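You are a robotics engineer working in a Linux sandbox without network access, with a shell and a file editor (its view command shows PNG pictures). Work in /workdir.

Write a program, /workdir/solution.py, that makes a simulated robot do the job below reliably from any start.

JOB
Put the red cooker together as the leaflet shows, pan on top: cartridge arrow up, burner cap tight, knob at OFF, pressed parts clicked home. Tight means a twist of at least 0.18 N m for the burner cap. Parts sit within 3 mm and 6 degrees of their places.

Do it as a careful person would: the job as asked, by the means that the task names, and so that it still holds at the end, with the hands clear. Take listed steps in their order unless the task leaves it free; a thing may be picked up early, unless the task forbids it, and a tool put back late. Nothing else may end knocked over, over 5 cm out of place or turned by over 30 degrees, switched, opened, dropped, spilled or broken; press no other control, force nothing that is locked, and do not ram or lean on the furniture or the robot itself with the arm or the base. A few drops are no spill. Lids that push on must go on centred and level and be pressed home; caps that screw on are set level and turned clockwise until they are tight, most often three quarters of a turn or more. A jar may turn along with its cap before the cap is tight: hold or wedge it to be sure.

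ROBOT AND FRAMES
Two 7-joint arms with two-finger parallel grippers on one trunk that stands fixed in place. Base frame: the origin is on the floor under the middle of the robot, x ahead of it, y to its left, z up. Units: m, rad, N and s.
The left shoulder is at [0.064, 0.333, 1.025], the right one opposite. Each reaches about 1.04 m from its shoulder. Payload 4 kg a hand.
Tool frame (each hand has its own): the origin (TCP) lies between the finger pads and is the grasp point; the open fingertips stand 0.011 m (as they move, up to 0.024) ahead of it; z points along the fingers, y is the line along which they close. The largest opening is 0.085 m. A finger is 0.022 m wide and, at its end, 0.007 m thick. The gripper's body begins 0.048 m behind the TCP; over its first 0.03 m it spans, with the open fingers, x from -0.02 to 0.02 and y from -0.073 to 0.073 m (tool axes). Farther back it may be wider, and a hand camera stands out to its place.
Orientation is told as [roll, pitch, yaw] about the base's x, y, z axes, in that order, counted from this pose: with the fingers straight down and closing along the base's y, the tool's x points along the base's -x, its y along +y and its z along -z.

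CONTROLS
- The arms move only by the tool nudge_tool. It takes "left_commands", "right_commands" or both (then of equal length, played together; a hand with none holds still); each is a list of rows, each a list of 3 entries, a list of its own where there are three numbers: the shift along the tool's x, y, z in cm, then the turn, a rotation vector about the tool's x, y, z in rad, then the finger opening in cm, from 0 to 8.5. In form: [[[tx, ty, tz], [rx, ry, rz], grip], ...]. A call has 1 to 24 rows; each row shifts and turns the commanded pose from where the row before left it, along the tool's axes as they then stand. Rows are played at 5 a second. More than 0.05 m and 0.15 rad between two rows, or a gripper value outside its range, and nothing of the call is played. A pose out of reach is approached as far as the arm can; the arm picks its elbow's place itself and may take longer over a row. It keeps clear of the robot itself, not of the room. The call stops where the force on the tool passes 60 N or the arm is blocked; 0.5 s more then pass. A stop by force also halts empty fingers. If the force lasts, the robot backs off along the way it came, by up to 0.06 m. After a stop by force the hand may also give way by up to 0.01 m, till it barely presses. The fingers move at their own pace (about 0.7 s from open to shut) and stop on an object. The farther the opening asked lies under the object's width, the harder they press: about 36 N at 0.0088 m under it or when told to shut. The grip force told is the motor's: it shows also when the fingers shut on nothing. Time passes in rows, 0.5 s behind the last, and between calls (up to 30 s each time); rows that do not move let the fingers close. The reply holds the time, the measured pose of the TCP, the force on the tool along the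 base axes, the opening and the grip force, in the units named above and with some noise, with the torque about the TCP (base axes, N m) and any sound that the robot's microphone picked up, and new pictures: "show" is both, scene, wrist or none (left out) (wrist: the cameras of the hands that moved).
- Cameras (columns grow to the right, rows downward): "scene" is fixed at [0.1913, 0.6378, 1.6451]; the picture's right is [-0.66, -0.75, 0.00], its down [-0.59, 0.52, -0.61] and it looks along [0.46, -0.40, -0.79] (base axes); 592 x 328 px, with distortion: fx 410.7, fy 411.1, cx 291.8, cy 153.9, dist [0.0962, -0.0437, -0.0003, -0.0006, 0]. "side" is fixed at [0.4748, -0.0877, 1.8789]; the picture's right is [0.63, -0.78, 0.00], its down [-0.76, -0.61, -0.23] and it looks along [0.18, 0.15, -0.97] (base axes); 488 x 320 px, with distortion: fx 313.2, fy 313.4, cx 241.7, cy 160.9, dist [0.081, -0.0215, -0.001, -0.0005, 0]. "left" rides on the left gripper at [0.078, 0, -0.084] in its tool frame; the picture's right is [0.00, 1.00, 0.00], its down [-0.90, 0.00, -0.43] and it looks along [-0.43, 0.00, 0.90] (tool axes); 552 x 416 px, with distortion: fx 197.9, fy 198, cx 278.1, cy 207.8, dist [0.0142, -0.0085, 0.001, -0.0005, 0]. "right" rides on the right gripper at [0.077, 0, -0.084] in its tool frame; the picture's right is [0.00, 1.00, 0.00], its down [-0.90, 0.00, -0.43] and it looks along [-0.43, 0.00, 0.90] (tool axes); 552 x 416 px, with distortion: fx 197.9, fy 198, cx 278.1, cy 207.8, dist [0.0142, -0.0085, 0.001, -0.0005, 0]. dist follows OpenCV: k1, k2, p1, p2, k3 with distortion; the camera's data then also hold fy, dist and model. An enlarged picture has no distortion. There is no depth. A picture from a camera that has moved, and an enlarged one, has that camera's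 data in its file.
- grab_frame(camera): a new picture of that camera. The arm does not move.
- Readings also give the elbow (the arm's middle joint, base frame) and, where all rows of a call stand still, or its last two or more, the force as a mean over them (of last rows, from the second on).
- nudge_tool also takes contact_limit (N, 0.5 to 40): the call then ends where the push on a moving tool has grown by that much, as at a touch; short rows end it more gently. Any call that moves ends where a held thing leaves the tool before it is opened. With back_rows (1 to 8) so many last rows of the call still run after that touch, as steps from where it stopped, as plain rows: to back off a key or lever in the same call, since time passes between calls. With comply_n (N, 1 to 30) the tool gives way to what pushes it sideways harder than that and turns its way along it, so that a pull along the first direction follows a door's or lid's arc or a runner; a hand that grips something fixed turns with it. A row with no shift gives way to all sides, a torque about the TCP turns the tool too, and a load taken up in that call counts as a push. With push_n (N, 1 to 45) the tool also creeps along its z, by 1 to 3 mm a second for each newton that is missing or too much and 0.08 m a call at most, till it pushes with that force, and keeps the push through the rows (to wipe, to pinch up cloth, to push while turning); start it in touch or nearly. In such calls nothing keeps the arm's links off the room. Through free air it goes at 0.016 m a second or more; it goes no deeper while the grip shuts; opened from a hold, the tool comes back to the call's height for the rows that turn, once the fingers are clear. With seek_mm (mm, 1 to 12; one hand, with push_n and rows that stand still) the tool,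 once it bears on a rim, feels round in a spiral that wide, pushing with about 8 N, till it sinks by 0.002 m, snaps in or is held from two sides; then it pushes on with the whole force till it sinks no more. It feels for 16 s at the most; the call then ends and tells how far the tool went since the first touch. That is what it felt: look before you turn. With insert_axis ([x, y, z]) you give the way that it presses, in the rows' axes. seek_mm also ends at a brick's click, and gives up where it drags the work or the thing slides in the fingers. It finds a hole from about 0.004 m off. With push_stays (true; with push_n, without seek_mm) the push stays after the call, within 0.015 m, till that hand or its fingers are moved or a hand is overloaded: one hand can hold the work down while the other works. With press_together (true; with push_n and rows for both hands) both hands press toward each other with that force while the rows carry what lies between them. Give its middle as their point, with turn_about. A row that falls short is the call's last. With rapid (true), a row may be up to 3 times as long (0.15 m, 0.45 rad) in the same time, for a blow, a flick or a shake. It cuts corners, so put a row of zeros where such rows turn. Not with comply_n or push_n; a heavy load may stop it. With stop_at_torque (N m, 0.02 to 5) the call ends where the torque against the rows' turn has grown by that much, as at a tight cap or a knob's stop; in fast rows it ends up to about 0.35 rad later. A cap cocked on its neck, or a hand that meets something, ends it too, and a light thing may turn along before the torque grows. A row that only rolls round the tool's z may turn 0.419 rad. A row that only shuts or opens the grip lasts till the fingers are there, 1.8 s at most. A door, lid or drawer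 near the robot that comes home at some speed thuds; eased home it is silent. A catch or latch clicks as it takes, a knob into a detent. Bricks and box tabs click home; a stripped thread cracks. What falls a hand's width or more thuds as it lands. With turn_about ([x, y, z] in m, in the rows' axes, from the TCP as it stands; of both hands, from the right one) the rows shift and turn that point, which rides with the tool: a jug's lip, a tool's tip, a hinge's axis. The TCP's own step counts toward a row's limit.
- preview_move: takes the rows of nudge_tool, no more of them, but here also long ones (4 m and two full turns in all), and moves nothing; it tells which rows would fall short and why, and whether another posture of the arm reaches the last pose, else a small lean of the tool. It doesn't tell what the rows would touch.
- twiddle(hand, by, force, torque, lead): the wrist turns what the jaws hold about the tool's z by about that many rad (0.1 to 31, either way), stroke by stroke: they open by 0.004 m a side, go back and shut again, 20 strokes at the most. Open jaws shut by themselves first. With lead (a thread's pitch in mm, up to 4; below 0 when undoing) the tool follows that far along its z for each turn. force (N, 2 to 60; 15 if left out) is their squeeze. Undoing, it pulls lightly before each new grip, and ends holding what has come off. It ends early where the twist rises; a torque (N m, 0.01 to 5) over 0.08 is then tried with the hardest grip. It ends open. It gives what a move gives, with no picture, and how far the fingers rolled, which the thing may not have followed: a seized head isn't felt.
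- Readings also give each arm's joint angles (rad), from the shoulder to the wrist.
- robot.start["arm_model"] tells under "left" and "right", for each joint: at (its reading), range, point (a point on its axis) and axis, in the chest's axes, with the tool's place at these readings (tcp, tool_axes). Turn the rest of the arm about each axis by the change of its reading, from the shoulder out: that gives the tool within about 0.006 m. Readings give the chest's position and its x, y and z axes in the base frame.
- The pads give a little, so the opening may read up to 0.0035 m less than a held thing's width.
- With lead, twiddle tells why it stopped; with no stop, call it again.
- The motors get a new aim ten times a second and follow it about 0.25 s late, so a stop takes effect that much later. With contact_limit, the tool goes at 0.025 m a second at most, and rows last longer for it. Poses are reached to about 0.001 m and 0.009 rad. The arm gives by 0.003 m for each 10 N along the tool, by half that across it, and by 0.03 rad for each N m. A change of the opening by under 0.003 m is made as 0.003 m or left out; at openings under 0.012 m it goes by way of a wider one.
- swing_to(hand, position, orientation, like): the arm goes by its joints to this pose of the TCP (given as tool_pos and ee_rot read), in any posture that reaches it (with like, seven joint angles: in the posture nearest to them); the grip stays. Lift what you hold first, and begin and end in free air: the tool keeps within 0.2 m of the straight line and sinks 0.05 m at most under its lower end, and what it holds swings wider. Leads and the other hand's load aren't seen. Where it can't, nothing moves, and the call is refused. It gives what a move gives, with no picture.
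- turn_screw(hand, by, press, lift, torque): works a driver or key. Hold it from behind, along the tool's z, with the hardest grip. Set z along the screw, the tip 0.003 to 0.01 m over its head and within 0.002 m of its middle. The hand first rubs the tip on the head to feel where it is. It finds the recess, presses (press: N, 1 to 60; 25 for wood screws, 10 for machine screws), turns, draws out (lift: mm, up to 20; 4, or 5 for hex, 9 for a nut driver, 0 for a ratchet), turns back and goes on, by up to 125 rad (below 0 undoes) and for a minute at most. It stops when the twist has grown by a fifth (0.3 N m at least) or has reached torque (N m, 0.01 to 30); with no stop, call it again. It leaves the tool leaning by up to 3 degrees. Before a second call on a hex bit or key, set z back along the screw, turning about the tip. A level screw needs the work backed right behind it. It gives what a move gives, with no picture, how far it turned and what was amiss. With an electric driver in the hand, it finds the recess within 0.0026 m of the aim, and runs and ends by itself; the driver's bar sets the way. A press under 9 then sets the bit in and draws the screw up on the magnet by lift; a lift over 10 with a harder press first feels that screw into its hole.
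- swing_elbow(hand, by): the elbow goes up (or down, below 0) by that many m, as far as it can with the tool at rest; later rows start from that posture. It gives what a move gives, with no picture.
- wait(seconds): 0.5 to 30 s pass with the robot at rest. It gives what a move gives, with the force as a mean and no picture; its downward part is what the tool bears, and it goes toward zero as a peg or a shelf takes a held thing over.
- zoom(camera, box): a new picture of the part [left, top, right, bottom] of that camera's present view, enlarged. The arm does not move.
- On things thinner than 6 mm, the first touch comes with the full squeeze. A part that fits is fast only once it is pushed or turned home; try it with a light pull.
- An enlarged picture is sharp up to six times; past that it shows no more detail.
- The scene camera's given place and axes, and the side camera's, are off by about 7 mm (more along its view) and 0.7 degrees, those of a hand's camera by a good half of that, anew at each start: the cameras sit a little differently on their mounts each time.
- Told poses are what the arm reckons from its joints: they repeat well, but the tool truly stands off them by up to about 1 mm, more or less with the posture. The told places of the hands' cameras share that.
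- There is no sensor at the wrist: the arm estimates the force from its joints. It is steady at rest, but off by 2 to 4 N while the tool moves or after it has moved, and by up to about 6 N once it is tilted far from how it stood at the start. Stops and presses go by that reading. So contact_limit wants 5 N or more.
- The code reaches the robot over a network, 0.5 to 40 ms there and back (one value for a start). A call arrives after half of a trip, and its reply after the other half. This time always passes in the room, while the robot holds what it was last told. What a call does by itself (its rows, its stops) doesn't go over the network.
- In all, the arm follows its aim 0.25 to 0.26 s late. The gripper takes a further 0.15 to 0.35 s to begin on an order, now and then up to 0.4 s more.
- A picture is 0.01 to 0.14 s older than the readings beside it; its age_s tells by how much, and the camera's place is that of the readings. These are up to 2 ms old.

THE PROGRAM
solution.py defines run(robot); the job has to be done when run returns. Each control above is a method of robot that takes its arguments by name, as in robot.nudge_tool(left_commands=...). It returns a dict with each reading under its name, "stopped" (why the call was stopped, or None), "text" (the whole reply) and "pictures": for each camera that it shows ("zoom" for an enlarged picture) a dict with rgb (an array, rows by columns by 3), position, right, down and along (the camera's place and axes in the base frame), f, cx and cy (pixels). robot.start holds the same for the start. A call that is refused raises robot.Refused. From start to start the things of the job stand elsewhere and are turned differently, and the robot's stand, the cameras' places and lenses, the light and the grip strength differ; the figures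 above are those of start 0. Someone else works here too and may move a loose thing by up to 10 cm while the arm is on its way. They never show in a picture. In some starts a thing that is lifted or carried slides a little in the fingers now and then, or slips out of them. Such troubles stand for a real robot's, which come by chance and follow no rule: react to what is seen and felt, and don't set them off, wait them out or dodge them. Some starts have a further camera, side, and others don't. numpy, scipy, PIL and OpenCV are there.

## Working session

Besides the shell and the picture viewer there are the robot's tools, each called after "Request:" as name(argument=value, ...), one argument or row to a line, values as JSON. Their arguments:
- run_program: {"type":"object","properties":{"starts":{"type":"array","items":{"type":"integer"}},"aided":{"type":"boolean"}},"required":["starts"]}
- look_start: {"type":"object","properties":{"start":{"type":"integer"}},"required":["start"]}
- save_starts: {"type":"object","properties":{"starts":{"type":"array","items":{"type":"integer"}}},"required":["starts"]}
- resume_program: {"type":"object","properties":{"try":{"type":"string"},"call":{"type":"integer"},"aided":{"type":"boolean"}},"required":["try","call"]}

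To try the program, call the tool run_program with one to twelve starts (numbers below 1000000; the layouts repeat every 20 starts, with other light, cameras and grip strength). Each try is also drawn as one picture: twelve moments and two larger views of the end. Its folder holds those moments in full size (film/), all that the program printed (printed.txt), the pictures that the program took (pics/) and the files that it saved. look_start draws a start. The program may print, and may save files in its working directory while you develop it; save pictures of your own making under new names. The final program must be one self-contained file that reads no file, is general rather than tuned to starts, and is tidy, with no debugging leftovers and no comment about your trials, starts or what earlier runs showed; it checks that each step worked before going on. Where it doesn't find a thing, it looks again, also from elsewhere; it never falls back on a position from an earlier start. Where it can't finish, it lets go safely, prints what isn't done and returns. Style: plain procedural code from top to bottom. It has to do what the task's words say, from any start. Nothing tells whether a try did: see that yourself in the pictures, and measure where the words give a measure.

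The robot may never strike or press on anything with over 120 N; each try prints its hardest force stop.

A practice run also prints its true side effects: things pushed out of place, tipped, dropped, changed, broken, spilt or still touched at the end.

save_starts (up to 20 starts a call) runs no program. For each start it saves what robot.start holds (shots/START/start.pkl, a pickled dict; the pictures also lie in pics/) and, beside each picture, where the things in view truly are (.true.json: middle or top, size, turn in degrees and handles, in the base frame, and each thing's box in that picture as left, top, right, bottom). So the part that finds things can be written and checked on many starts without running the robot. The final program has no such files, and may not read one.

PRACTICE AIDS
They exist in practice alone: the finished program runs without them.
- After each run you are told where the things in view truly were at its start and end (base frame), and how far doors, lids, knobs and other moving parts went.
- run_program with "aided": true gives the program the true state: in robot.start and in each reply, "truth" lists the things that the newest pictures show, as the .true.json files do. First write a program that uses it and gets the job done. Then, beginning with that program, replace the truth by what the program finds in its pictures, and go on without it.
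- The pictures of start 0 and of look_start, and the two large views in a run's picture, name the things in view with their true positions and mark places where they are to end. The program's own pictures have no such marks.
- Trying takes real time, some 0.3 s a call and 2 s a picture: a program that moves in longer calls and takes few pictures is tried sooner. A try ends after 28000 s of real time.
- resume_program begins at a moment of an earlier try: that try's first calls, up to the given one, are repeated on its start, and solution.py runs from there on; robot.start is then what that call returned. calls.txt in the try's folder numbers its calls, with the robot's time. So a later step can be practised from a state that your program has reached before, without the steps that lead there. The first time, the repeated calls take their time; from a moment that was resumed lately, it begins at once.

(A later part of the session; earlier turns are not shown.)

```bash
cd /workdir; cat src/d_shape.py src/e_parts.py src/f_fit.py
```

```text
# ---------------------------------------------------------------- shapes (mm)
# A shape is a list of pieces: convex solids, edge lines, cones whose outline shows, and spots of known colour.

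def solid(corners):
    return [("solid", np.array(corners, float), None)]


def line(*points):
    return [("line", np.array(points, float), None)]


def loop(*points):
    return line(*points, points[0])


def circle(radius, z, sides=48):
    angles = np.arange(sides) * 2 * np.pi / sides
    return np.c_[radius * np.cos(angles), radius * np.sin(angles), np.full(sides, z)]


def rings(*profile):
    return [piece for radius, z in profile for piece in loop(*circle(radius, z))]


def outline(*profile):
    return [("cone", np.array([[0, 0, z0], [0, 0, z1]], float), (r0, r1))
            for (r0, z0), (r1, z1) in zip(profile, profile[1:])]


def painted(colour, lines):
    return [("paint", points, colour) for _, points, _ in lines]


def turned(*profile):
    return solid(np.vstack([circle(radius, z, 16) for radius, z in profile]))


def block(xs, ys, zs):
    return solid(list(itertools.product(xs, ys, zs)))


def oblong(xs, ys, z):
    return loop((xs[0], ys[0], z), (xs[1], ys[0], z), (xs[1], ys[1], z), (xs[0], ys[1], z))


def sheet_metal(points, half):
    return solid([(x, y, z) for x, z in points for y in (-half, half)])


def placed(shape, pose):
    return [(kind, carry(pose, points * MM) / MM, extra) for kind, points, extra in shape]


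def at(shape, position=(0, 0, 0), rotation=(0, 0, 0)):
    return placed(shape, frame(np.array(position) * MM, turn(np.array(rotation) * DEG)))


def round_about(shape, count, first=0):
    return [piece for k in range(count) for piece in at(shape, rotation=(0, 0, first + 360 * k / count))]


def surface_points(corners, spacing):
    hull, found = ConvexHull(corners), [corners]
    for a, b, c in corners[hull.simplices]:
        steps = int(max(np.linalg.norm(b - a), np.linalg.norm(c - a), np.linalg.norm(c - b)) / spacing) + 1
        u, v = np.mgrid[0:steps + 1, 0:steps + 1].reshape(2, -1, 1) / steps
        found.append((a + u * (b - a) + v * (c - a))[(u + v <= 1 + 1e-9)[:, 0]])
    found = np.vstack(found)
    return found[np.unique(np.round(found / spacing * 1.5), axis=0, return_index=True)[1]]


def model(shape, spacing):
    """Turn a shape into what fitting and clearance checks need, in metres."""
    solids = [data * MM for kind, data, _ in shape if kind == "solid"]
    planes = [np.unique(np.round(ConvexHull(corners).equations, 6), axis=0) for corners in solids]
    corners = np.vstack(solids)
    middle = (corners.min(0) + corners.max(0)) / 2
    made = {"planes": np.vstack(planes), "first": np.cumsum([0] + [len(p) for p in planes[:-1]]), "solids": solids,
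            "corners": corners, "middle": middle, "radius": np.linalg.norm(corners - middle, axis=1).max(), "cones": [],
            "points": np.zeros((0, 3)), "tangents": np.zeros((0, 3)), "spots": np.zeros((0, 3)), "colours": np.zeros(0, int)}
    for kind, data, extra in shape:
        run = np.r_[0, np.cumsum(np.linalg.norm(np.diff(data, axis=0), axis=1))]
        count = max(int(run[-1] / spacing / (2 if kind == "paint" else 1)), 12 if len(data) > 12 else 2)
        shares = (np.arange(count) + 0.5) / count
        points = np.array([np.interp(shares * run[-1], run, column) for column in data.T]).T * MM
        if kind == "cone":
            made["cones"].append((data * MM, np.array(extra) * MM, shares[:, None]))
        elif kind == "line":
            tangents = unit(np.diff(data, axis=0))[np.searchsorted(run, shares * run[-1]) - 1]
            made.update(points=np.r_[made["points"], points], tangents=np.r_[made["tangents"], tangents])
        elif kind == "paint":
            made.update(spots=np.r_[made["spots"], points], colours=np.r_[made["colours"], [extra] * count])
    return made


def cloud(shape):
    if "cloud" not in shape:
        remote = [np.linalg.norm(corners, axis=1).min() > shape.get("fine within", 1) for corners in shape["solids"]]
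        shape["cloud"] = np.vstack([surface_points(corners, (12 if coarse else 4) * MM) for corners, coarse in zip(shape["solids"], remote)])
    return shape["cloud"]


def finger_tip(width):
    """How far the finger tips stand ahead of the TCP at an opening."""
    return np.sqrt(0.05715 ** 2 - (width / 2 - 0.0062) ** 2) - 0.0333


@functools.lru_cache(maxsize=None)
def hand_model(millimetres, whole):
    """The fingers and palm at an opening; the whole hand has its wrist and camera too."""
    half, tip = millimetres / 2 + 0.2, finger_tip(millimetres * MM) / MM
    knuckle = (63 + half * 0.25, -62 - half * 0.65)
    finger = (solid([(x * side, y, tip - back) for x, back in ((8.5, 0), (11, 2.5), (11, 37.5))
                     for side in (-1, 1) for y in (half, half + 6.5)])
              + block((-7.5, 7.5), (half + 6.5, half + 13.5), (tip - 43, tip - 6))
              + solid([(x, y, z) for x in (-14, 14) for y, z in
                       ((half + 2, tip - 43), (half + 14, tip - 38), (half + 31, tip - 43), (half + 33, tip - 52), knuckle, (50, -85), (30, -75))])
              + solid([(x, y, z) for x in (-19, 19) for y, z in
                       ((half + 1, tip - 56), (half + 8, tip - 60), (20, -72), (6, -60))]))
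    palm = block((-20, 20), (-38, 38), (-100, -60)) + block((-15, 15), (-22, 22), (-60, -48))
    body = (turned((39, -98), (39, -240), (50, -360)) + block((-56, -30), (-19, 19), (-121, -79))
            + block((35, 84), (-46, 46), (-163, -139))
            + solid([(x, y, z) for x, z in ((63, -93), (90, -80), (101, -103), (74, -116)) for y in (-22, 22)]))
    marks = [piece for y in (1, -1) for piece in
             line(*[(11, y * (half + out), tip - back) for out, back in ((1.5, 4), (1.5, 37.45), (6.5, 37.45), (6.5, 4))])
             + line((8, y * half, tip), (-8, y * half, tip)) + line((-11, y * half, tip - 4), (-11, y * half, tip - 35))]
    return {**model(round_about(finger, 2) + palm + (body if whole else marks), 1.5), "fine within": 0.06}


# ---------------------------------------------------------------- the cooker's parts (mm)
# A part's z runs along its axis, from its foot. The case and the board have x to their back and y to their left.

WOOD, GREEN, RED, ORANGE, GOLD, BLUE, DARK, LIGHT = range(8)
BURNER, SOCKET, LOCK_PEG, KNOB_PEG, BAY_AXIS = (0, 55), (-36.5, 55), (-79.6, -65.7), (-77.1, -117.2), -95
DECK, WELL_FLOOR, BOARD_THICKNESS = 60.8, 39.4, 12
RACK = [(-5 + 45 * k, 206) for k in range(4)]

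PEG = turned((3.9, DECK), (3.9, 71), (2.5, 74.6)) + outline((3.9, DECK), (3.9, 71)) + rings((2.5, 74.6))
CASE = (block((-102, 102), (-42, 150), (7, WELL_FLOOR)) + block((-60, 60), (-100, 100), (0, 7))
        + block((-102, -86), (-42, 150), (7, DECK)) + block((86, 102), (-42, 150), (7, DECK))
        + block((-86, 86), (141, 150), (7, DECK)) + block((-86, 86), (-42, -31), (7, DECK))
        + block((-102, -56.5), (-150, -42), (7, DECK)) + block((92.5, 102), (-150, -42), (7, DECK))
        + block((-56.5, 92.5), (-150, -148), (7, 46)) + block((-56.5, 92.5), (-148, -142), (7, 38))
        + block((-56.5, 92.5), (-48, -42), (7, 38)) + block((-56.5, 92.5), (-150, -42), (7, 11))
        + loop(*[(x, y, DECK) for x, y in ((92.5, -150), (101.7, -150), (101.7, 150), (-101.7, 150),
                                           (-101.7, -150), (-56.5, -150), (-56.5, -42), (92.5, -42))])
        + oblong((-86, 86), (-31, 141), DECK) + oblong((-86, 86), (-31, 141), WELL_FLOOR)
        + oblong((-101.7, 101.7), (-150, 150), 7)
        + [piece for x in (-101.7, 101.7) for y in (-150, 150) for piece in line((x, y, 7), (x, y, DECK))]
        + at(turned((22, WELL_FLOOR), (22, 45)) + turned((9, 45), (9, 67), (7, 71)) + turned((4, 71), (4, 81), (3, 83))
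             + outline((9, 45), (9, 67)) + outline((4, 71), (4, 81))
             + rings((22, WELL_FLOOR), (22, 45.3), (7, 71), (3, 83)), (*BURNER, 0))
        + at(turned((9.2, WELL_FLOOR), (9.2, 48.5)) + outline((9.2, WELL_FLOOR), (9.2, 48))
             + rings((8.7, 49), (7.5, 49)), (*SOCKET, 0))
        + at(PEG, (*LOCK_PEG, 0)) + at(PEG, (*KNOB_PEG, 0))
        + painted(RED, line((97, -145, DECK), (97, 146, DECK), (-97, 146, DECK), (-97, -145, DECK))
                  + line((-65, -145, DECK), (-65, -37, DECK), (90, -37, DECK)))
        + painted(LIGHT, oblong((-65, 65), (-10, 120), WELL_FLOOR)))

BOARD = (block((-165, 165), (-460, 460), (-BOARD_THICKNESS, 0)) + oblong((-165, 165), (-460, 460), 0)
         + painted(WOOD, oblong((-155, 155), (-450, 450), 0)) + painted(GREEN, oblong((-180, 180), (-475, 475), -BOARD_THICKNESS)))
FIXTURES = ([piece for x, y in RACK for piece in block((x - 5.5, x + 5.5), (y - 31, y + 8), (0, 10))]
            + at(turned((10.5, 0), (10.5, 14)), (-61, 210, 0))
            + [piece for y in (-277, -217) for piece in block((-118, -52), (y - 5, y + 5), (0, 25))])
LEAFLET_SIDE = solid([(x, y, z) for x, z in ((228, 0), (228, 45), (300, 250), (310, 0)) for y in (-300, 300)])

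PIN = (turned((4.8, 0), (6, 2), (6, 32), (4.1, 35)) + turned((1.2, 35), (1.2, 40))
       + outline((4.8, 0), (6, 2), (6, 32), (4.1, 35)) + outline((1.2, 35), (1.2, 40)) + rings((4.8, 0), (4.1, 35), (1.2, 40))
       + painted(LIGHT, rings((6, 6), (6, 17), (6, 28), (3, 35))))
DRUM = (turned((26, 0), (26, 26)) + outline((26, 0), (26, 25)) + rings((26, 0), (25.6, 26), (9.7, 26), (9.7, 0))
        + painted(LIGHT, rings((18, 26), (18, 0))))
CAP = (turned((26.7, 0), (27.8, 1), (27.8, 14.5), (3, 16.5)) + outline((27.7, 1), (27.7, 14)) + rings((27.7, 1), (27.3, 14.8))
       + painted(GOLD, rings((21, 15.5), (10, 16.5), (18, 0))))
LEVER = (turned((9, 0), (9, 24)) + outline((9, 0.5), (9, 23.5)) + rings((8.6, 0), (4.6, 0), (8.6, 24), (9, 14.8))
         + painted(BLUE, rings((9, 4), (9, 20), (5, 24), (7, 0))))
KNOB = (turned((16, 0), (16, 14)) + outline((16, 0), (16, 13.5)) + rings((16, 0), (15.7, 13.7), (4.6, 0))
        + block((-14.9, 14.9), (-4.8, 4.8), (14, 27.3)) + oblong((-14.7, 14.7), (-4.6, 4.6), 27.2)
        + [piece for x in (-14.7, 14.7) for y in (-4.7, 4.7) for piece in line((x, y, 15), (x, y, 26))]
        + oblong((2, 16), (-1.8, 1.8), 28) + line((16.2, -1.8, 28), (16.2, -1.8, 6)) + line((16.2, 1.8, 28), (16.2, 1.8, 6))
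        + painted(DARK, rings((16, 7), (11, 0)) + line((-13, 0, 27.4), (0, 0, 27.4)) + line((-15, 0, 16), (-15, 0, 25)))
        + painted(LIGHT, line((3, 0, 28), (15, 0, 28)) + line((16.2, 0, 26), (16.2, 0, 8))))

FLANGE = [(93, -86, 15), (93, 86, 15), (91, 91, 15), (86, 93, 15)]
SLOT = (block((60, 97), (-5.5, 5.5), (0, 12)) + oblong((63, 94), (-2.5, 2.5), 12) + oblong((60, 97), (-5.5, 5.5), 12))
PLATE = (round_about(block((80, 93), (-90, 90), (13, 15)) + block((79, 83), (-80, 80), (0, 14)) + line(*FLANGE), 4)
         + round_about(solid([(r * np.cos(a), r * np.sin(a), z) for r in (48, 80) for a in (-0.2, 0.2) for z in (0, 2.5)]), 16)
         + round_about(block((36, 83), (36, 83), (0, 2.5)) + block((70, 83), (-40, 40), (0, 2.5)), 4)
         + round_about(SLOT, 4, 45) + rings((47.2, 2.5)) + painted(DARK, oblong((-87, 87), (-87, 87), 15) + rings((56, 2.5))))

PRONG_SIDE = [(-4, 0), (-4, 15), (-10, 15), (-10, 0), (-16, 0), (-16, 26), (-33, 39), (-33, 45), (24, 45), (27, 50), (33, 50),
              (30, 15), (26, 15), (26, 0)]
PRONG = (sheet_metal([(-16, 15), (30, 15), (32.5, 45), (-16, 45)], 2) + sheet_metal([(-16, 26), (-16, 45), (-33, 45), (-33, 39)], 2)
         + sheet_metal([(24, 45), (27, 50), (33, 50), (32.5, 45)], 2)
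         + block((-16, -10), (-2, 2), (0, 15)) + block((-4, 26), (-2, 2), (0, 15))
         + [piece for y in (-2, 2) for piece in loop(*[(x, y, z) for x, z in PRONG_SIDE])]
         + [piece for x, z in PRONG_SIDE for piece in line((x, -1.5, z), (x, 1.5, z)) * 2]
         + painted(LIGHT, line((-32, 0, 45), (22, 0, 45))))

ARROW = [(0, -3.3, 5), (0, -3.3, 77.5), (-1.3, -9.5, 77.5), (0, 0, 98.3), (-1.3, 9.5, 77.5), (0, 3.3, 77.5), (0, 3.3, 5)]
CARTRIDGE = (turned((32.5, 0), (32.5, 104), (14, 121)) + turned((14, 121), (16.3, 126)) + turned((2, 126), (2, 135))
             + outline((32.5, 0), (32.5, 103.7)) + outline((2, 127), (2, 135))
             + rings((32.5, 0), (32.5, 4.3), (32.5, 98.4), (16.3, 125.4))
             + painted(ORANGE, rings((32.5, 9), (32.5, 94)))
             + at(line(*ARROW) + painted(LIGHT, line((0, 0, 6), (0, 0, 92))), (32.5, 0, 0)))

HOOD = (block((-72.3, 72.3), (-50.8, 50.8), (24, 47)) + block((70, 72.3), (-50.8, 50.8), (0, 47))
        + block((-70.1, 72.3), (-50.8, -48), (0, 47)) + block((-70.1, 72.3), (48, 50.8), (0, 47))
        + block((-21.5, 21.5), (-7.7, 7.7), (47, 62.5)) + oblong((-21.5, 21.5), (-7.7, 7.7), 62)
        + oblong((-21.5, 21.5), (-7.7, 7.7), 47) + oblong((-72.3, 72.3), (-50.8, 50.8), 47)
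        + line((-70.1, -50.8, 0), (72.3, -50.8, 0), (72.3, 50.8, 0), (-70.1, 50.8, 0)) + line((-72.3, -50.8, 24), (-72.3, 50.8, 24))
        + [piece for y in (-50.8, 50.8) for piece in line((72.3, y, 0), (72.3, y, 47))
           + line((-72.3, y, 47), (-72.3, y, 24), (-70.1, y, 24), (-70.1, y, 0))]
        + painted(RED, oblong((-62, 62), (-41, 41), 47) + line((72.3, -40, 8), (72.3, 40, 8)))
        + painted(DARK, line((-18, 0, 62.5), (18, 0, 62.5))))

HANDLE_ROOT, HANDLE_RISE = (57.4, 0, 57.4), 15.8
PAN = (turned((55, 0), (56, 3))
       + round_about(solid([(r * np.cos(a), r * np.sin(a), z) for r, z in ((54, 0), (57, 0), (57.5, 65.5), (60.2, 65.5))
                            for a in (-np.pi / 24, np.pi / 24)]), 24)
       + rings((60.2, 65.5), (57.1, 65.5), (56.9, 1)) + outline((56.9, 1), (60.2, 65.5))
       + at(turned((8.4, 0), (10.5, 45), (10.5, 112)) + outline((8.4, 0), (10.5, 45), (10.5, 112)) + rings((10.5, 112))
            + painted(DARK, rings((9.5, 25), (10.5, 50), (10.5, 75), (10.5, 100))), HANDLE_ROOT, (0, 90 - HANDLE_RISE, 0)))

# Each shape, and how far apart (mm) its edges are sampled.
SHAPES = {"case": (CASE, 5), "board": (BOARD, 12), "fixtures": (FIXTURES + LEAFLET_SIDE, 5), "pin": (PIN, 1.5), "drum": (DRUM, 3),
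          "cap": (CAP, 3), "plate": (PLATE, 4), "prong": (PRONG, 2), "cartridge": (CARTRIDGE, 4), "hood": (HOOD, 4),
          "lever": (LEVER, 1.5), "knob": (KNOB, 2), "pan": (PAN, 5)}
MODELS = {kind: model(*shape) for kind, shape in SHAPES.items()}
MODELS["fixtures"]["fine within"] = 0.33


# ---------------------------------------------------------------- fitting shapes to pictures

def hand_in(view):
    return hand_model(round(view["opening"] / MM), False), view["tool"]


def hidden(points, eye, shape, pose):
    """Which points the shape hides from the eye."""
    back = inverse(pose)
    eye, points = carry(back, eye), carry(back, points)
    way = unit(eye - points)
    along = np.maximum(((shape["middle"] - points) * way).sum(1, keepdims=True), 0)
    near = np.linalg.norm(points + along * way - shape["middle"], axis=1) < shape["radius"]
    covered = np.zeros(len(points), bool)
    if near.any():
        normals, offsets = shape["planes"][:, :3], shape["planes"][:, 3] + 0.25 * MM
        start = points[near] @ normals.T + offsets
        rate = eye @ normals.T + offsets - start
        share = -start / np.where(abs(rate) < 1e-9, 1e-9, rate)
        enter = np.maximum.reduceat(np.where(rate <= -1e-9, share, 0.004), shape["first"], axis=1)
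        leave = np.minimum.reduceat(np.where(rate > -1e-9, share, 1), shape["first"], axis=1)
        covered[near] = (enter < leave).any(1)
    return covered


def edge_points(shape, pose, eye):
    """Points and tangents of the shape's lines and of its cones' outlines as seen from the eye."""
    points, tangents = [shape["points"]], [shape["tangents"]]
    local, last_end, last_angle = carry(inverse(pose), eye), None, None
    for ends, radii, shares in shape["cones"]:
        length = np.linalg.norm(ends[1] - ends[0])
        axis = (ends[1] - ends[0]) / length
        height = (local - ends[0]) @ axis
        across = local - ends[0] - height * axis
        cosine = (radii[0] + (radii[1] - radii[0]) * height / length) / (np.linalg.norm(across) + 1e-9)
        angle, x, y = np.arccos(np.clip(cosine, -1, 1)), unit(across), np.cross(axis, unit(across))
        for side in (-1, 1):
            if abs(cosine) < 0.95:
                a, b = ends + radii[:, None] * (cosine * x + side * np.sin(angle) * y)
                points.append(a + shares * (b - a))
                tangents.append(np.tile(unit(b - a), (len(shares), 1)))
            if last_end == (*ends[0], radii[0]):
                arc = side * np.arange(min(angle, last_angle) + 0.1, max(angle, last_angle), 0.25)[:, None]
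                points.append(ends[0] + radii[0] * (np.cos(arc) * x + np.sin(arc) * y))
                tangents.append(np.cos(arc) * y - np.sin(arc) * x)
        last_end, last_angle = (*ends[1], radii[1]), angle
    return carry(pose, np.vstack(points)), np.vstack(tangents) @ pose[:3, :3].T


def in_sight(view, shape, points, others):
    """Which of a shape's points lie in the picture, hidden neither by the other things nor by the hand."""
    pixels, camera = project(view, points), camera_pose(view)
    keep = ((pixels > 4) & (pixels < np.array(view["rgb"].shape[1::-1]) - 5)).all(1)
    keep &= (points - camera[:3, 3]) @ camera[:3, 2] > 0.02
    for other in [*others] + [hand_in(view)] * (shape is not hand_in(view)[0]):
        keep[keep] = ~hidden(points[keep], camera[:3, 3], *other)
    return keep


def facing_edges(view, shape, pose):
    """The edge points that face the camera, and their normals in the picture."""
    eye = camera_pose(view)[:3, 3]
    points, tangents = edge_points(shape, pose, eye)
    keep = ~hidden(points, eye, shape, pose) & (np.linalg.norm(np.cross(tangents, unit(points - eye)), axis=1) > 0.2)
    along = unit(project(view, points[keep] + 1e-4 * tangents[keep]) - project(view, points[keep]))
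    return points[keep], along[:, ::-1] * [1, -1]


def facing_spots(view, shape, pose):
    spots = carry(pose, shape["spots"])
    keep = ~hidden(spots, camera_pose(view)[:3, 3], shape, pose)
    return spots[keep], shape["colours"][keep]


def sample(image, pixels):
    flat = np.asarray(pixels, np.float32).reshape(len(pixels), -1, 2)
    values = cv2.remap(image, flat, None, cv2.INTER_LINEAR, borderMode=cv2.BORDER_REPLICATE)
    return values.reshape(*np.shape(pixels)[:-1], -1)


def shades(view):
    if "shades" not in view:
        view["shades"] = np.log(cv2.GaussianBlur(view["rgb"].astype(np.float32), (0, 0), 0.8) + 25)
    return view["shades"]


def tints(rgb):
    red, green, blue = np.moveaxis(np.log(cv2.blur(rgb.astype(np.float32), (3, 3)) + 12), 2, 0)
    return red - green, blue - green


def ramp(values, none, full):
    return np.clip((values - none) / (full - none), 0, 1)


def as_bytes(maps):
    return (255 * np.array(maps)).astype(np.uint8)


def colours(view):
    """How well each pixel goes with each of the named colours."""
    if "colours" not in view:
        red, blue = (tint - cast for tint, cast in zip(tints(view["rgb"]), S["cast"][view["hand"]]))
        level, strength = view["rgb"].mean(2), np.hypot(red, blue)
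        green = ramp(red, -0.04, -0.11) * ramp(blue, 0.08, 0)
        view["colours"] = as_bytes([
            ramp(blue, -0.16, -0.24) * ramp(blue, -0.62, -0.5) * ramp(red, 0.03, 0.1) * ramp(red, 0.48, 0.38), green,
            ramp(red + blue, 0.15, 0.35) * ramp(red, 0.15, 0.3), ramp(red, 0.33, 0.43) * ramp(blue, -0.35, -0.5),
            ramp(red + blue, -0.22, -0.38) * ramp(blue, -0.35, -0.5) * ramp(red, 0.56, 0.48), ramp(blue - red, 0.25, 0.45),
            ramp(level, 105, 70) * ramp(strength, 0.4, 0.25) * (1 - green * ramp(level, 40, 60)),
            ramp(level, 70, 105) * ramp(strength, 0.27, 0.17) * (1 - green)])
    return view["colours"]


def look_up(maps, layers, pixels):
    """Values (0 to 1) of stacked byte maps at the nearest pixels, and zero outside the picture."""
    columns, rows = np.moveaxis(np.rint(pixels).astype(np.int32), -1, 0)
    inside = (columns >= 0) & (columns < maps.shape[2]) & (rows >= 0) & (rows < maps.shape[1])
    return maps.ravel().take((layers * maps.shape[1] + rows) * maps.shape[2] + columns, mode="clip") * inside / np.float32(255)


def edges_across(view, pixels, normals, reach):
    """Offsets and strengths (0 to 1) of the best few picture edges along each normal."""
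    steps = np.arange(-reach - 2, reach + 3)
    along = normals[:, None, None, ::-1] * [1, -1] * np.array([-3, -1.5, 0, 1.5, 3])[:, None]
    grid = pixels[:, None, None] + normals[:, None, None] * steps[:, None, None] + along
    profile = sample(shades(view), grid).mean(2)
    slope = np.linalg.norm(profile[:, 2:] - profile[:, :-2], axis=2)
    before, middle, after = slope[:, :-2], slope[:, 1:-1], slope[:, 2:]
    peaks = np.where((middle >= before) & (middle > after), middle, 0)
    offsets = steps[2:-2] + 0.5 * (before - after) / np.minimum(before - 2 * middle + after, -1e-6) * (peaks > 0)
    best = np.argsort(-peaks, axis=1)[:, :6]
    peaks = np.take_along_axis(peaks, best, 1)
    return np.take_along_axis(offsets, best, 1), peaks ** 2 / (peaks ** 2 + 0.1 ** 2)


def measure_edges(view, shape, pose, others, reach):
    """Edge candidates in metres across each model edge, and the direction in which each is measured."""
    points, normals = facing_edges(view, shape, pose)
    keep = in_sight(view, shape, points, others)
    if keep.sum() < 6:
        return None
    points, normals, camera = points[keep], normals[keep], camera_pose(view)
    local = carry(inverse(camera), points)
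    scale = view["f"] / local[:, 2]
    offsets, strengths = edges_across(view, project(view, points), normals, int(np.clip(reach * scale.mean(), 4, 40)))
    ways = np.c_[normals, -(normals * local[:, :2]).sum(1) / local[:, 2]] @ camera[:3, :3].T
    return {"points": points, "ways": ways, "offsets": offsets / scale[:, None], "strengths": strengths,
            "pixel": 1 / scale, "unseen": (~keep).sum()}


def leverage(measure, middle, axes):
    """How the measured edges move as the thing shifts along the axes and turns about them."""
    return np.c_[measure["ways"] @ axes, np.cross(measure["points"] - middle, measure["ways"]) @ axes]


def nudged(pose, change, middle, axes):
    return frame(middle + axes @ change[:3], turn(axes @ change[3:])) @ frame(-middle) @ pose


def solve_edges(measures, slopes, leeway, prior, reach):
    """The change of the unknowns that brings most model edges onto picture edges."""
    offsets, strengths, pixel = (np.concatenate([m[key] for m in measures]) for key in ("offsets", "strengths", "pixel"))
    slopes, change, weight = np.vstack(slopes), np.zeros(len(prior)), np.diag(leeway ** -2.0)
    share = np.concatenate([np.full(len(m["pixel"]), min(1, 40 / len(m["pixel"]))) for m in measures])
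    for width in reach * np.array([0.5, 0.4, 0.3, 0.22, 0.16, 0.12, 0.09, 0.07]):
        blur = np.maximum(width, np.hypot(pixel, 0.15 * MM))
        miss = offsets - (slopes @ change)[:, None]
        belief = strengths * np.exp(-0.5 * (miss / blur[:, None]) ** 2)
        total = belief.sum(1)
        trust = share * total / (total + 0.15) / (pixel ** 2 + (0.2 * MM) ** 2)
        pull = (belief * miss).sum(1) / (total + 1e-12)
        change += np.linalg.solve((slopes.T * trust) @ slopes + weight, slopes.T @ (trust * pull) - weight @ (prior + change))
    return change


def likeness(shape, poses, views, others):
    """How well the views show the shape's edges and colours at the poses, from 0 to 1."""
    hits, count, paint = 0, 5, {}
    for view, pose in zip(views, poses):
        measure = measure_edges(view, shape, pose, others, 1.5 * MM)
        if measure:
            blur = np.hypot(1.2 * measure["pixel"], 0.35 * MM)[:, None]
            weights = 1 - 0.85 * (unit(measure["ways"]) @ view.get("fixed along", np.zeros(3))) ** 2
            hits += weights @ (measure["strengths"] * np.exp(-0.5 * (measure["offsets"] / blur) ** 2)).max(1)
            count += weights.sum() + 0.1 * measure["unseen"] * weights.mean()
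        spots, names = facing_spots(view, shape, pose)
        keep = in_sight(view, shape, spots, others)
        for name, value in zip(names[keep], look_up(colours(view), names[keep], project(view, spots[keep]))):
            paint.setdefault(name, []).append(value)
    shares = [(np.sum(values) + 0.7) / (len(values) + 1) for values in paint.values()]
    return float(hits / count * (0.5 + 0.5 * np.mean(shares or [0.7])))


def fit(shape, pose, views, slack, others=(), reaches=(6, 3, 1.5), axes=np.eye(3), anchor=None):
    """Refine a pose on the views' edges. `slack` gives its leeway from `anchor` along and about `axes` (mm, degrees).

    Earlier views may shift a little against the last, as the arm's readings do. Returns the pose and its likeness.
    """
    anchor = pose if anchor is None else anchor
    leeway = np.r_[np.multiply(slack, [MM] * 3 + [DEG] * 3), np.full(3 * len(views) - 3, 0.5 * MM), np.full(3, 1e-6)]
    drift = np.zeros((len(views), 3))
    for reach in reaches:
        middle, measures, slopes = carry(pose, shape["middle"]), [], []
        for k, view in enumerate(views):
            measure = measure_edges(view, shape, shifted(pose, drift[k]), others, reach * MM)
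            if measure:
                slope = np.zeros((len(measure["ways"]), len(leeway)))
                slope[:, :6] = leverage(measure, middle, axes)
                slope[:, 6 + 3 * k:9 + 3 * k] = measure["ways"]
                measures.append(measure)
                slopes.append(slope)
        if not measures:
            return pose, 0.0
        prior = np.r_[(middle - carry(anchor, shape["middle"])) @ axes, turn_vector(pose @ inverse(anchor)) @ axes, drift.ravel()]
        change = solve_edges(measures, slopes, leeway, prior, reach * MM)
        pose = nudged(pose, change[:6], middle, axes)
        drift += change[6:].reshape(-1, 3)
    return pose, likeness(shape, [shifted(pose, shift) for shift in drift], views, others)


def edge_maps(view, tolerance):
    """For eight directions, how strong an edge lies within `tolerance` pixels of each pixel."""
    reach = int(np.clip(round(tolerance), 1, 25))
    across, down = (cv2.Sobel(shades(view), cv2.CV_32F, dx, 1 - dx, scale=0.25) for dx in (1, 0))
    xx, xy, yy = (np.einsum("ijk,ijk->ij", a, b) for a, b in ((across, across), (across, down), (down, down)))
    angles = np.arange(8, dtype=np.float32)[:, None, None] * np.float32(np.pi / 8)
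    power = np.maximum(np.cos(angles) ** 2 * xx + np.sin(2 * angles) * xy + np.sin(angles) ** 2 * yy, 0)
    strength = as_bytes(power / (power + 0.17 ** 2) * np.square(np.square(power / (power.max(0) + 1e-9))))
    disc = cv2.getStructuringElement(cv2.MORPH_ELLIPSE, (2 * reach + 1,) * 2)
    return np.array([cv2.blur(cv2.dilate(layer, disc), (reach | 1,) * 2) for layer in strength])


def scan(view, shape, poses, shifts, tolerance):
    """A rough likeness for each of the poses moved by each of the shifts."""
    back, mean = inverse(camera_pose(view)), shifts.mean(0)
    moved = ((shifts - mean) @ back[:3, :3].T).astype(np.float32)[:, None]
    distance = carry(back @ shifted(poses[0], mean), shape["middle"])[2]
    edges, scores = edge_maps(view, tolerance * view["f"] / max(distance, 0.05)), []

    def values(maps, layers, points, most):
        thin = slice(None, None, len(points) // most + 1)
        local = carry(back, points[thin]).astype(np.float32) + moved
        pixels = np.float32(view["f"]) * local[..., :2] / np.maximum(local[..., 2:], 0.01) + np.float32(view["centre"])
        return look_up(maps, layers[thin], pixels).sum(1) / max(local.shape[1], 1)

    for pose in poses:
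        points, normals = facing_edges(view, shape, shifted(pose, mean))
        spots, names = facing_spots(view, shape, shifted(pose, mean))
        paint = [values(colours(view), names[names == name], spots[names == name], 24) for name in set(names)]
        directions = np.rint(np.arctan2(normals[:, 1], normals[:, 0]) * 8 / np.pi).astype(int) % 8
        scores.append(values(edges, directions, points, 70) * (0.3 + 0.7 * np.mean(paint or [0.7], axis=0)))
    return np.array(scores)


def grid(*steps):
    return np.array(list(itertools.product(*steps)), float)
```

```bash
cd /workdir; cat src/g_cal.py src/h_find.py src/i_travel.py
```

```text
# ---------------------------------------------------------------- where the hand cameras really sit

def pad_views(hand):
    return [look(hand, carry(tool_pose(hand), ball((0, side * 46 * MM, -8 * MM), 0.03))) for side in (1, -1)]


def mount_from_pads(hand, pads):
    """Shift the camera's mount so that the finger pads show where they are."""
    shape, tool = hand_in(pads[0])
    shifts = grid(*[np.arange(-12, 13, 1.5) * MM] * 3)
    scores = sum(scan(view, shape, [tool], shifts, 1.2 * MM)[0] for view in pads)
    fits = [fit(shape, shifted(tool, shifts[k]), pads, (3, 3, 3, 0.5, 0.5, 0.5), reaches=(3, 1.5, 1.5))
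            for k in np.argsort(-scores)[:10]]
    seen, _ = max(fits, key=lambda found: found[1])
    S["mount"][hand] = inverse(seen) @ tool @ S["mount"][hand]


def tune_mount(hand, pads, views, case):
    """Fit the camera's mount and the case's pose together, on the pads and on several views of the case."""
    leeway = np.r_[[3 * MM] * 3, [0.7 * DEG] * 3, [5 * MM] * 3, [0.05 * DEG] * 2, DEG,
                   np.tile([0.4 * MM] * 3 + [0.1 * DEG] * 3, len(views))]
    state = np.zeros(len(leeway))
    for reach in (6, 4, 3, 2, 1.5):
        measures, slopes = [], []
        for k, view in enumerate(views + pads):
            tool, own = view["tool"], slice(12 + 6 * k, 18 + 6 * k)
            if k < len(views):
                measure = measure_edges(view, MODELS["case"], nudged(case, state[own], tool[:3, 3], np.eye(3)), (), reach * MM)
            else:
                measure = measure_edges(view, *hand_in(view), (), 1.5 * MM)
            if measure:
                slope = np.zeros((len(measure["ways"]), len(leeway)))
                slope[:, :6] = -leverage(measure, tool[:3, 3], tool[:3, :3])
                if k < len(views):
                    slope[:, 6:12] = leverage(measure, case[:3, 3], np.eye(3))
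                    slope[:, own] = leverage(measure, tool[:3, 3], np.eye(3))
                measures.append(measure)
                slopes.append(slope)
        change = solve_edges(measures, slopes, leeway, state, reach * MM)
        state += change
        S["mount"][hand] = frame(change[:3], turn(change[3:6])) @ S["mount"][hand]
        case = nudged(case, change[6:12], case[:3, 3], np.eye(3))
    return case


def note_cast(hand, views):
    """The camera's colour cast, from the wood of the board."""
    red, blue = np.concatenate([np.reshape(tints(view["rgb"]), (2, -1)) for view in views], axis=1)
    wood = np.hypot(red - 0.22, blue + 0.32) < 0.17
    if wood.mean() > 0.03:
        S["cast"][hand] = (np.median(red[wood]) - 0.22, np.median(blue[wood]) + 0.32)
    for view in views:
        view.pop("colours", None)


# ---------------------------------------------------------------- finding things

def yaws(count, span=360):
    return [turn(EZ * k * span * DEG / count) for k in range(count)]


def leaning(degrees, turns):
    return [turn(heading(k * np.pi / 4) * degrees * DEG) @ axes for k in range(8) for axes in turns]


def lying(count, rolls=1):
    return [yaw @ turn(EY * -np.pi / 2) @ roll for yaw in yaws(count) for roll in yaws(rolls)]


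UPRIGHT, UPSIDE_DOWN = [np.eye(3)], [turn(EX * np.pi)]
# For each kind: its main colour, the step of the search (mm), and the ways it may rest.
SEARCH = {"case": (RED, 8, yaws(60)), "plate": (DARK, 7, yaws(15, 90)), "hood": (RED, 6, yaws(36)),
          "cartridge": (ORANGE, 6, lying(30, 6) + yaws(4)), "pan": ([DARK, LIGHT], 7, yaws(36) + leaning(35, yaws(24))),
          "prong": (LIGHT, 3, yaws(36) + [yaw @ turn(EX * side * np.pi / 2) for yaw in yaws(36) for side in (-1, 1)]),
          "drum": (LIGHT, 3, UPRIGHT + leaning(22, UPRIGHT) + lying(18)[:9]),
          "cap": (GOLD, 3, UPRIGHT + leaning(22, UPRIGHT)),
          "knob": (DARK, 3, yaws(18) + leaning(30, yaws(12)) + lying(18, 8)),
          "lever": (BLUE, 2.5, lying(18) + UPRIGHT + UPSIDE_DOWN + leaning(60, UPRIGHT) + leaning(120, UPRIGHT)),
          "pin": (LIGHT, 2.5, lying(24) + UPRIGHT)}
PRONGS = [f"prong {k + 1}" for k in range(4)]


def kind_of(thing):
    return thing.split()[0]


def shape_of(thing):
    return S["cooker"] if thing == "case" else MODELS[kind_of(thing)]


def middle_of(thing):
    return carry(S["where"][thing], shape_of(thing)["middle"])


def others_than(*things):
    return [(shape_of(name), pose) for name, pose in S["where"].items() if name not in (*things, "board")]


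def ground(points, margin=0):
    """Height of the board or the table under each point."""
    board = S["where"]["board"]
    beside = (abs(carry(inverse(board), points)[..., :2]) - margin > [0.165, 0.46]).any(-1)
    return board[2, 3] - BOARD_THICKNESS * MM * beside


def support(points, thing):
    """Height of the highest broad thing under each point."""
    height = ground(points)
    for name in {"case", "plate", "hood"} & set(S["where"]) - {thing}:
        surface = carry(S["where"][name], cloud(shape_of(name)))
        _, near = cKDTree(surface[:, :2]).query(points[:, :2], 16, distance_upper_bound=3 * MM)
        height = np.maximum(height, np.r_[surface[:, 2], 0][near].max(1))
    return height


def taken(points, thing):
    """Which points lie within the outlines of the other known things, seen from above."""
    inside = np.zeros(len(points), bool)
    for name in set(S["where"]) - {thing, "board", "fixtures", "pan"}:
        sides = ConvexHull(carry(S["where"][name], shape_of(name)["corners"])[:, :2]).equations
        inside |= (points[:, :2] @ sides[:, :2].T + sides[:, 2] < 0).all(1)
    return inside


def resting(shape, axes):
    """The pose with these axes that rests on the origin."""
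    return frame(-np.r_[(axes @ shape["middle"])[:2], (shape["corners"] @ axes[2]).min()], axes)


def guesses(thing, view, centre, half, on_top):
    """The likeliest rough poses of a thing within `half` of `centre`, with their scores."""
    shape, (colour, step, rests) = shape_of(thing), SEARCH[kind_of(thing)]
    places = centre + grid(*[np.arange(-reach, reach, step * MM) for reach in half], [0])
    places = places[in_sight(view, shape, places, ())]
    if len(places) == 0:
        return []
    places[:, 2] = support(places, thing)
    middles = places + EZ * min(abs(shape["corners"] - shape["middle"]).max(0).min(), 0.03)
    size = view["f"] * shape["radius"] / np.linalg.norm(middles.mean(0) - camera_pose(view)[:3, 3])
    share = cv2.blur(colours(view)[np.ravel(colour)].max(0), (int(1.4 * size) | 1,) * 2)
    likely = look_up(share[None], 0, project(view, middles)) > (0.02 if kind_of(thing) == "prong" else 0.06)
    places = places[likely & (on_top | ~taken(places, thing))]
    for name in set(PRONGS) & set(S["where"]) - {thing} if kind_of(thing) == "prong" else ():
        places = places[np.linalg.norm((places - middle_of(name))[:, :2], axis=1) > 0.015]
    if len(places) == 0:
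        return []
    poses = [resting(shape, axes) for axes in rests]
    scores = scan(view, shape, poses, places, 0.7 * step * MM)
    return [(scores[k].max(), shifted(poses[k], places[scores[k].argmax()])) for k in np.argsort(-scores.max(1))[:12]]


def distinct(thing, scored, most):
    """The best poses that differ from each other."""
    kept, corners = [], shape_of(thing)["corners"]
    for item in sorted(scored, key=lambda item: -item[0]):
        apart = [np.linalg.norm(carry(item[1], corners) - carry(other[1], corners), axis=1).mean() for other in kept]
        if min(apart, default=1) > 0.3 * shape_of(thing)["radius"]:
            kept.append(item)
    return kept[:most]


def grounded(thing, fits, leeway):
    """Those of the fitted poses that neither sink into the table nor hang high over it."""
    corners = [carry(pose, shape_of(thing)["corners"]) for pose, _ in fits]
    heights = [(points[:, 2] - ground(points, -leeway)).min() for points in corners]
    return [found for found, height in zip(fits, heights) if -leeway < height < 0.13]


def spot_in(thing, views, centre, half, on_top=False, witnesses=()):
    """The best pose that one of the views suggests and the witnesses bear out, with its likeness."""
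    scored = [(score, pose, view) for view in views for score, pose in guesses(thing, view, centre, half, on_top)]
    shape, others, step, fits = shape_of(thing), others_than(thing), SEARCH[kind_of(thing)][1], []
    for _, pose, view in distinct(thing, scored, 8):
        pose, _ = fit(shape, pose, [view], (step, step, 3, 10, 10, 10), others, (1.5 * step, step, 2.5))
        middle = carry(pose, [shape["middle"]])
        seeing = [other for other in witnesses or views if np.linalg.norm(other["tool"] - view["tool"]) > 0.05 and in_sight(other, shape, middle, others)[0]]
        seeing.sort(key=lambda other: np.linalg.norm(middle - other["tool"][:3, 3]))
        fits.append(fit(shape, pose, seeing[:2] + [view], (3, 3, 6, 8, 8, 8), others, (step, 2.5, 1.5)))
    return max(grounded(thing, fits, 0.03 if thing == "case" else 0.009), key=lambda found: found[1], default=(None, 0))


def other_ways(thing, pose):
    """Poses that look much like this one."""
    middle = shape_of(thing)["middle"]
    turns = {"pin": [EX], "lever": [EX], "knob": [EZ], "hood": [EZ], "prong": [EZ]}.get(kind_of(thing), [])
    return [pose @ frame(middle, turn(axis * np.pi)) @ frame(-middle) for axis in turns]


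def best_pose(thing, views, centre, half, known=()):
    """The pose that agrees best with all of the views, and its likeness."""
    shape, others, step = shape_of(thing), others_than(thing), SEARCH[kind_of(thing)][1]
    scored = [guess for view in views for guess in guesses(thing, view, centre, (half, half), True)]
    slack, reaches = (6, 6, 6, 15, 15, 15), (2 * step, 1.5 * step, step, 2, 1.5)
    fits = [fit(shape, pose, views, slack, others, reaches) for pose in [*known, *(item[1] for item in distinct(thing, scored, 6))]]
    pose, _ = max(grounded(thing, fits, 0.005), key=lambda found: found[1], default=(None, 0))
    if pose is None:
        return None, 0
    fits = [fit(shape, way, views, slack, others, (4, 2.5, 1.5)) for way in [pose, *other_ways(thing, pose)]]
    return max(fits, key=lambda found: found[1] + 0.02 * any(np.linalg.norm(found[0] - pose) < 0.5 for pose in known))


def board_pose(views, case):
    """The board, which the case stands on."""
    shape, shifts = MODELS["board"], grid(*[np.arange(-0.14, 0.14, 0.007)] * 2, [0])
    poses = [frame(case[:3, 3], turn(EZ * angle)) for angle in np.arange(-8, 9, 2) * DEG]
    scores = sum(scan(view, shape, poses, shifts, 6 * MM) for view in views)
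    turned_by, moved_by = np.unravel_index(scores.argmax(), scores.shape)
    return fit(shape, shifted(poses[turned_by], shifts[moved_by]), views, (8, 8, 0.01, 0.01, 0.01, 2), others_than(), (12, 6, 3))


# ---------------------------------------------------------------- keeping clear

def obstacles(*but):
    return cKDTree(np.vstack([-EZ] + [carry(pose, cloud(shape)) for shape, pose in others_than(*but)]), balanced_tree=False)


def gap(shape, pose, things, most, over_ground):
    """How far a shape stays from the things, up to `most`; zero if it is not that far over the ground."""
    points = carry(pose, cloud(shape))
    if (points[:, 2] - ground(points, 1.5 * MM)).min() < over_ground:
        return 0
    return min(things.query(points, distance_upper_bound=most)[0].min(), most)


def hand_shape(width):
    return hand_model(round(width / MM), True)


def hand_gap(hand, pose, things, most):
    """The same for a hand as it now is, with what it holds."""
    parts = [(hand_shape(opening(hand)), pose)] + [(shape_of(thing), pose @ held) for thing, held in S["held"].items()]
    return min(gap(shape, place, things, most, 0.4 * most) for shape, place in parts)


def parking_pose(hand):
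    return frame((0.45, 0.55 if hand == "left" else -0.5, 1.08), tool_axes(np.zeros(3), 0))


def routes(hand, start, goal):
    """Ways from pose to pose, the lowest first."""
    yield [goal]
    low, high = sorted((start[2, 3], goal[2, 3]))
    for level in sorted({low + 0.03, high, high + 0.025, high + 0.05, high + 0.08, high + 0.12, high + 0.18}):
        ends = [within_reach(hand, shifted(pose, EZ * max(level - pose[2, 3], 0))) for pose in (start, goal)]
        yield [*ends, goal]
        twists = [lean_and_twist(hand, pose)[1] for pose in ends]
        yield [ends[0], *(within_reach(hand, frame(pose[:3, 3], tool_axes(np.zeros(3), twist))) for pose, twist in zip(ends, twists)), ends[1], goal]


def travel(hand, goal):
    """Take a hand to a pose in free air, by a way that is within reach and clear of all that is known."""
    if S["hand"] != hand:
        travel(S["hand"], parking_pose(S["hand"]))
        S["hand"] = hand
    things, start, wanted = obstacles(), tool_pose(hand), 0.018 if S["held"] else 0.03
    needed = min(hand_gap(hand, pose, things, wanted) for pose in (start, goal))
    best = (-np.inf, None)
    for ends in routes(hand, start, goal):
        poses = [pose for a, b in zip([start, *ends], ends) for pose in path_between(hand, a, b, 0.03)]
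        away = [min(np.linalg.norm(pose[:3, 3] - end[:3, 3]) for end in (start, goal)) for pose in poses]
        spare = 0.02 * min(reach_margin(hand, np.array(poses)).min() + 0.05, 0)
        for pose, distance in zip(poses, away):
            spare = min(spare, hand_gap(hand, pose, things, wanted) - min(wanted, 0.8 * needed + 0.2 * distance))
            if spare < best[0]:
                break
        best = max(best, (spare, poses), key=lambda item: item[0])
        if spare > -1e-6:
            break
    return follow(hand, best[1])


# ---------------------------------------------------------------- looking closely

def viewpoints(hand, thing, pose, radius):
    """Tool poses from which the hand's camera sees the thing, with their lines of sight and merits."""
    shape, others = shape_of(thing), others_than(thing)
    middle, points = carry(pose, shape["middle"]), carry(pose, cloud(shape)[::len(cloud(shape)) // 40 + 1])
    here, found = tool_pose(hand), []
    for slant, azimuth in grid(np.array([10, 25, 40]) * DEG, np.arange(12) * np.pi / 6):
        poses = np.array([looking_pose(hand, middle, 0.175 + 0.75 * radius, slant, azimuth, azimuth + k * np.pi / 4) for k in range(8)])
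        twists = np.array([lean_and_twist(hand, tool)[1] for tool in poses]) - lean_and_twist(hand, here)[1]
        margins = reach_margin(hand, poses)
        merits = np.where(margins > 0.1, 0.3 * margins - poses[:, 2, 2] - 0.08 * abs(twists), -np.inf)
        if np.isfinite(merits.max()):
            view = {"hand": hand, "tool": poses[merits.argmax()], "opening": opening(hand)}
            eye = camera_pose(view)[:3, 3]
            covered = np.any([hidden(points, eye, *other) for other in [*others, hand_in(view)]], axis=0)
            end_on = abs(unit(middle - eye) @ pose[:3, 0]) * (thing == "hood")
            found.append((merits.max() - 2 * covered.mean() + 2 * end_on, view["tool"], unit(middle - eye)))
    return found


def close_views(hand, thing, pose, radii, count=2):
    """Pictures of a thing from well apart, from each place one for each of the radii."""
    choices, things, views, sights = viewpoints(hand, thing, pose, radii[0]), obstacles(), [], []
    while choices and len(sights) < count:
        apart = [min([angle_between(choice[2], sight) for sight in sights] + [50 * DEG]) for choice in choices]
        _, tool, sight = choices.pop(int(np.argmax([choice[0] + 1.5 * angle for choice, angle in zip(choices, apart)])))
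        if hand_gap(hand, tool, things, 0.02) >= 0.02 and travel(hand, tool):
            views += [look(hand, ball(carry(pose, shape_of(thing)["middle"]), radius)) for radius in radii]
            sights.append(sight)
    return views
```

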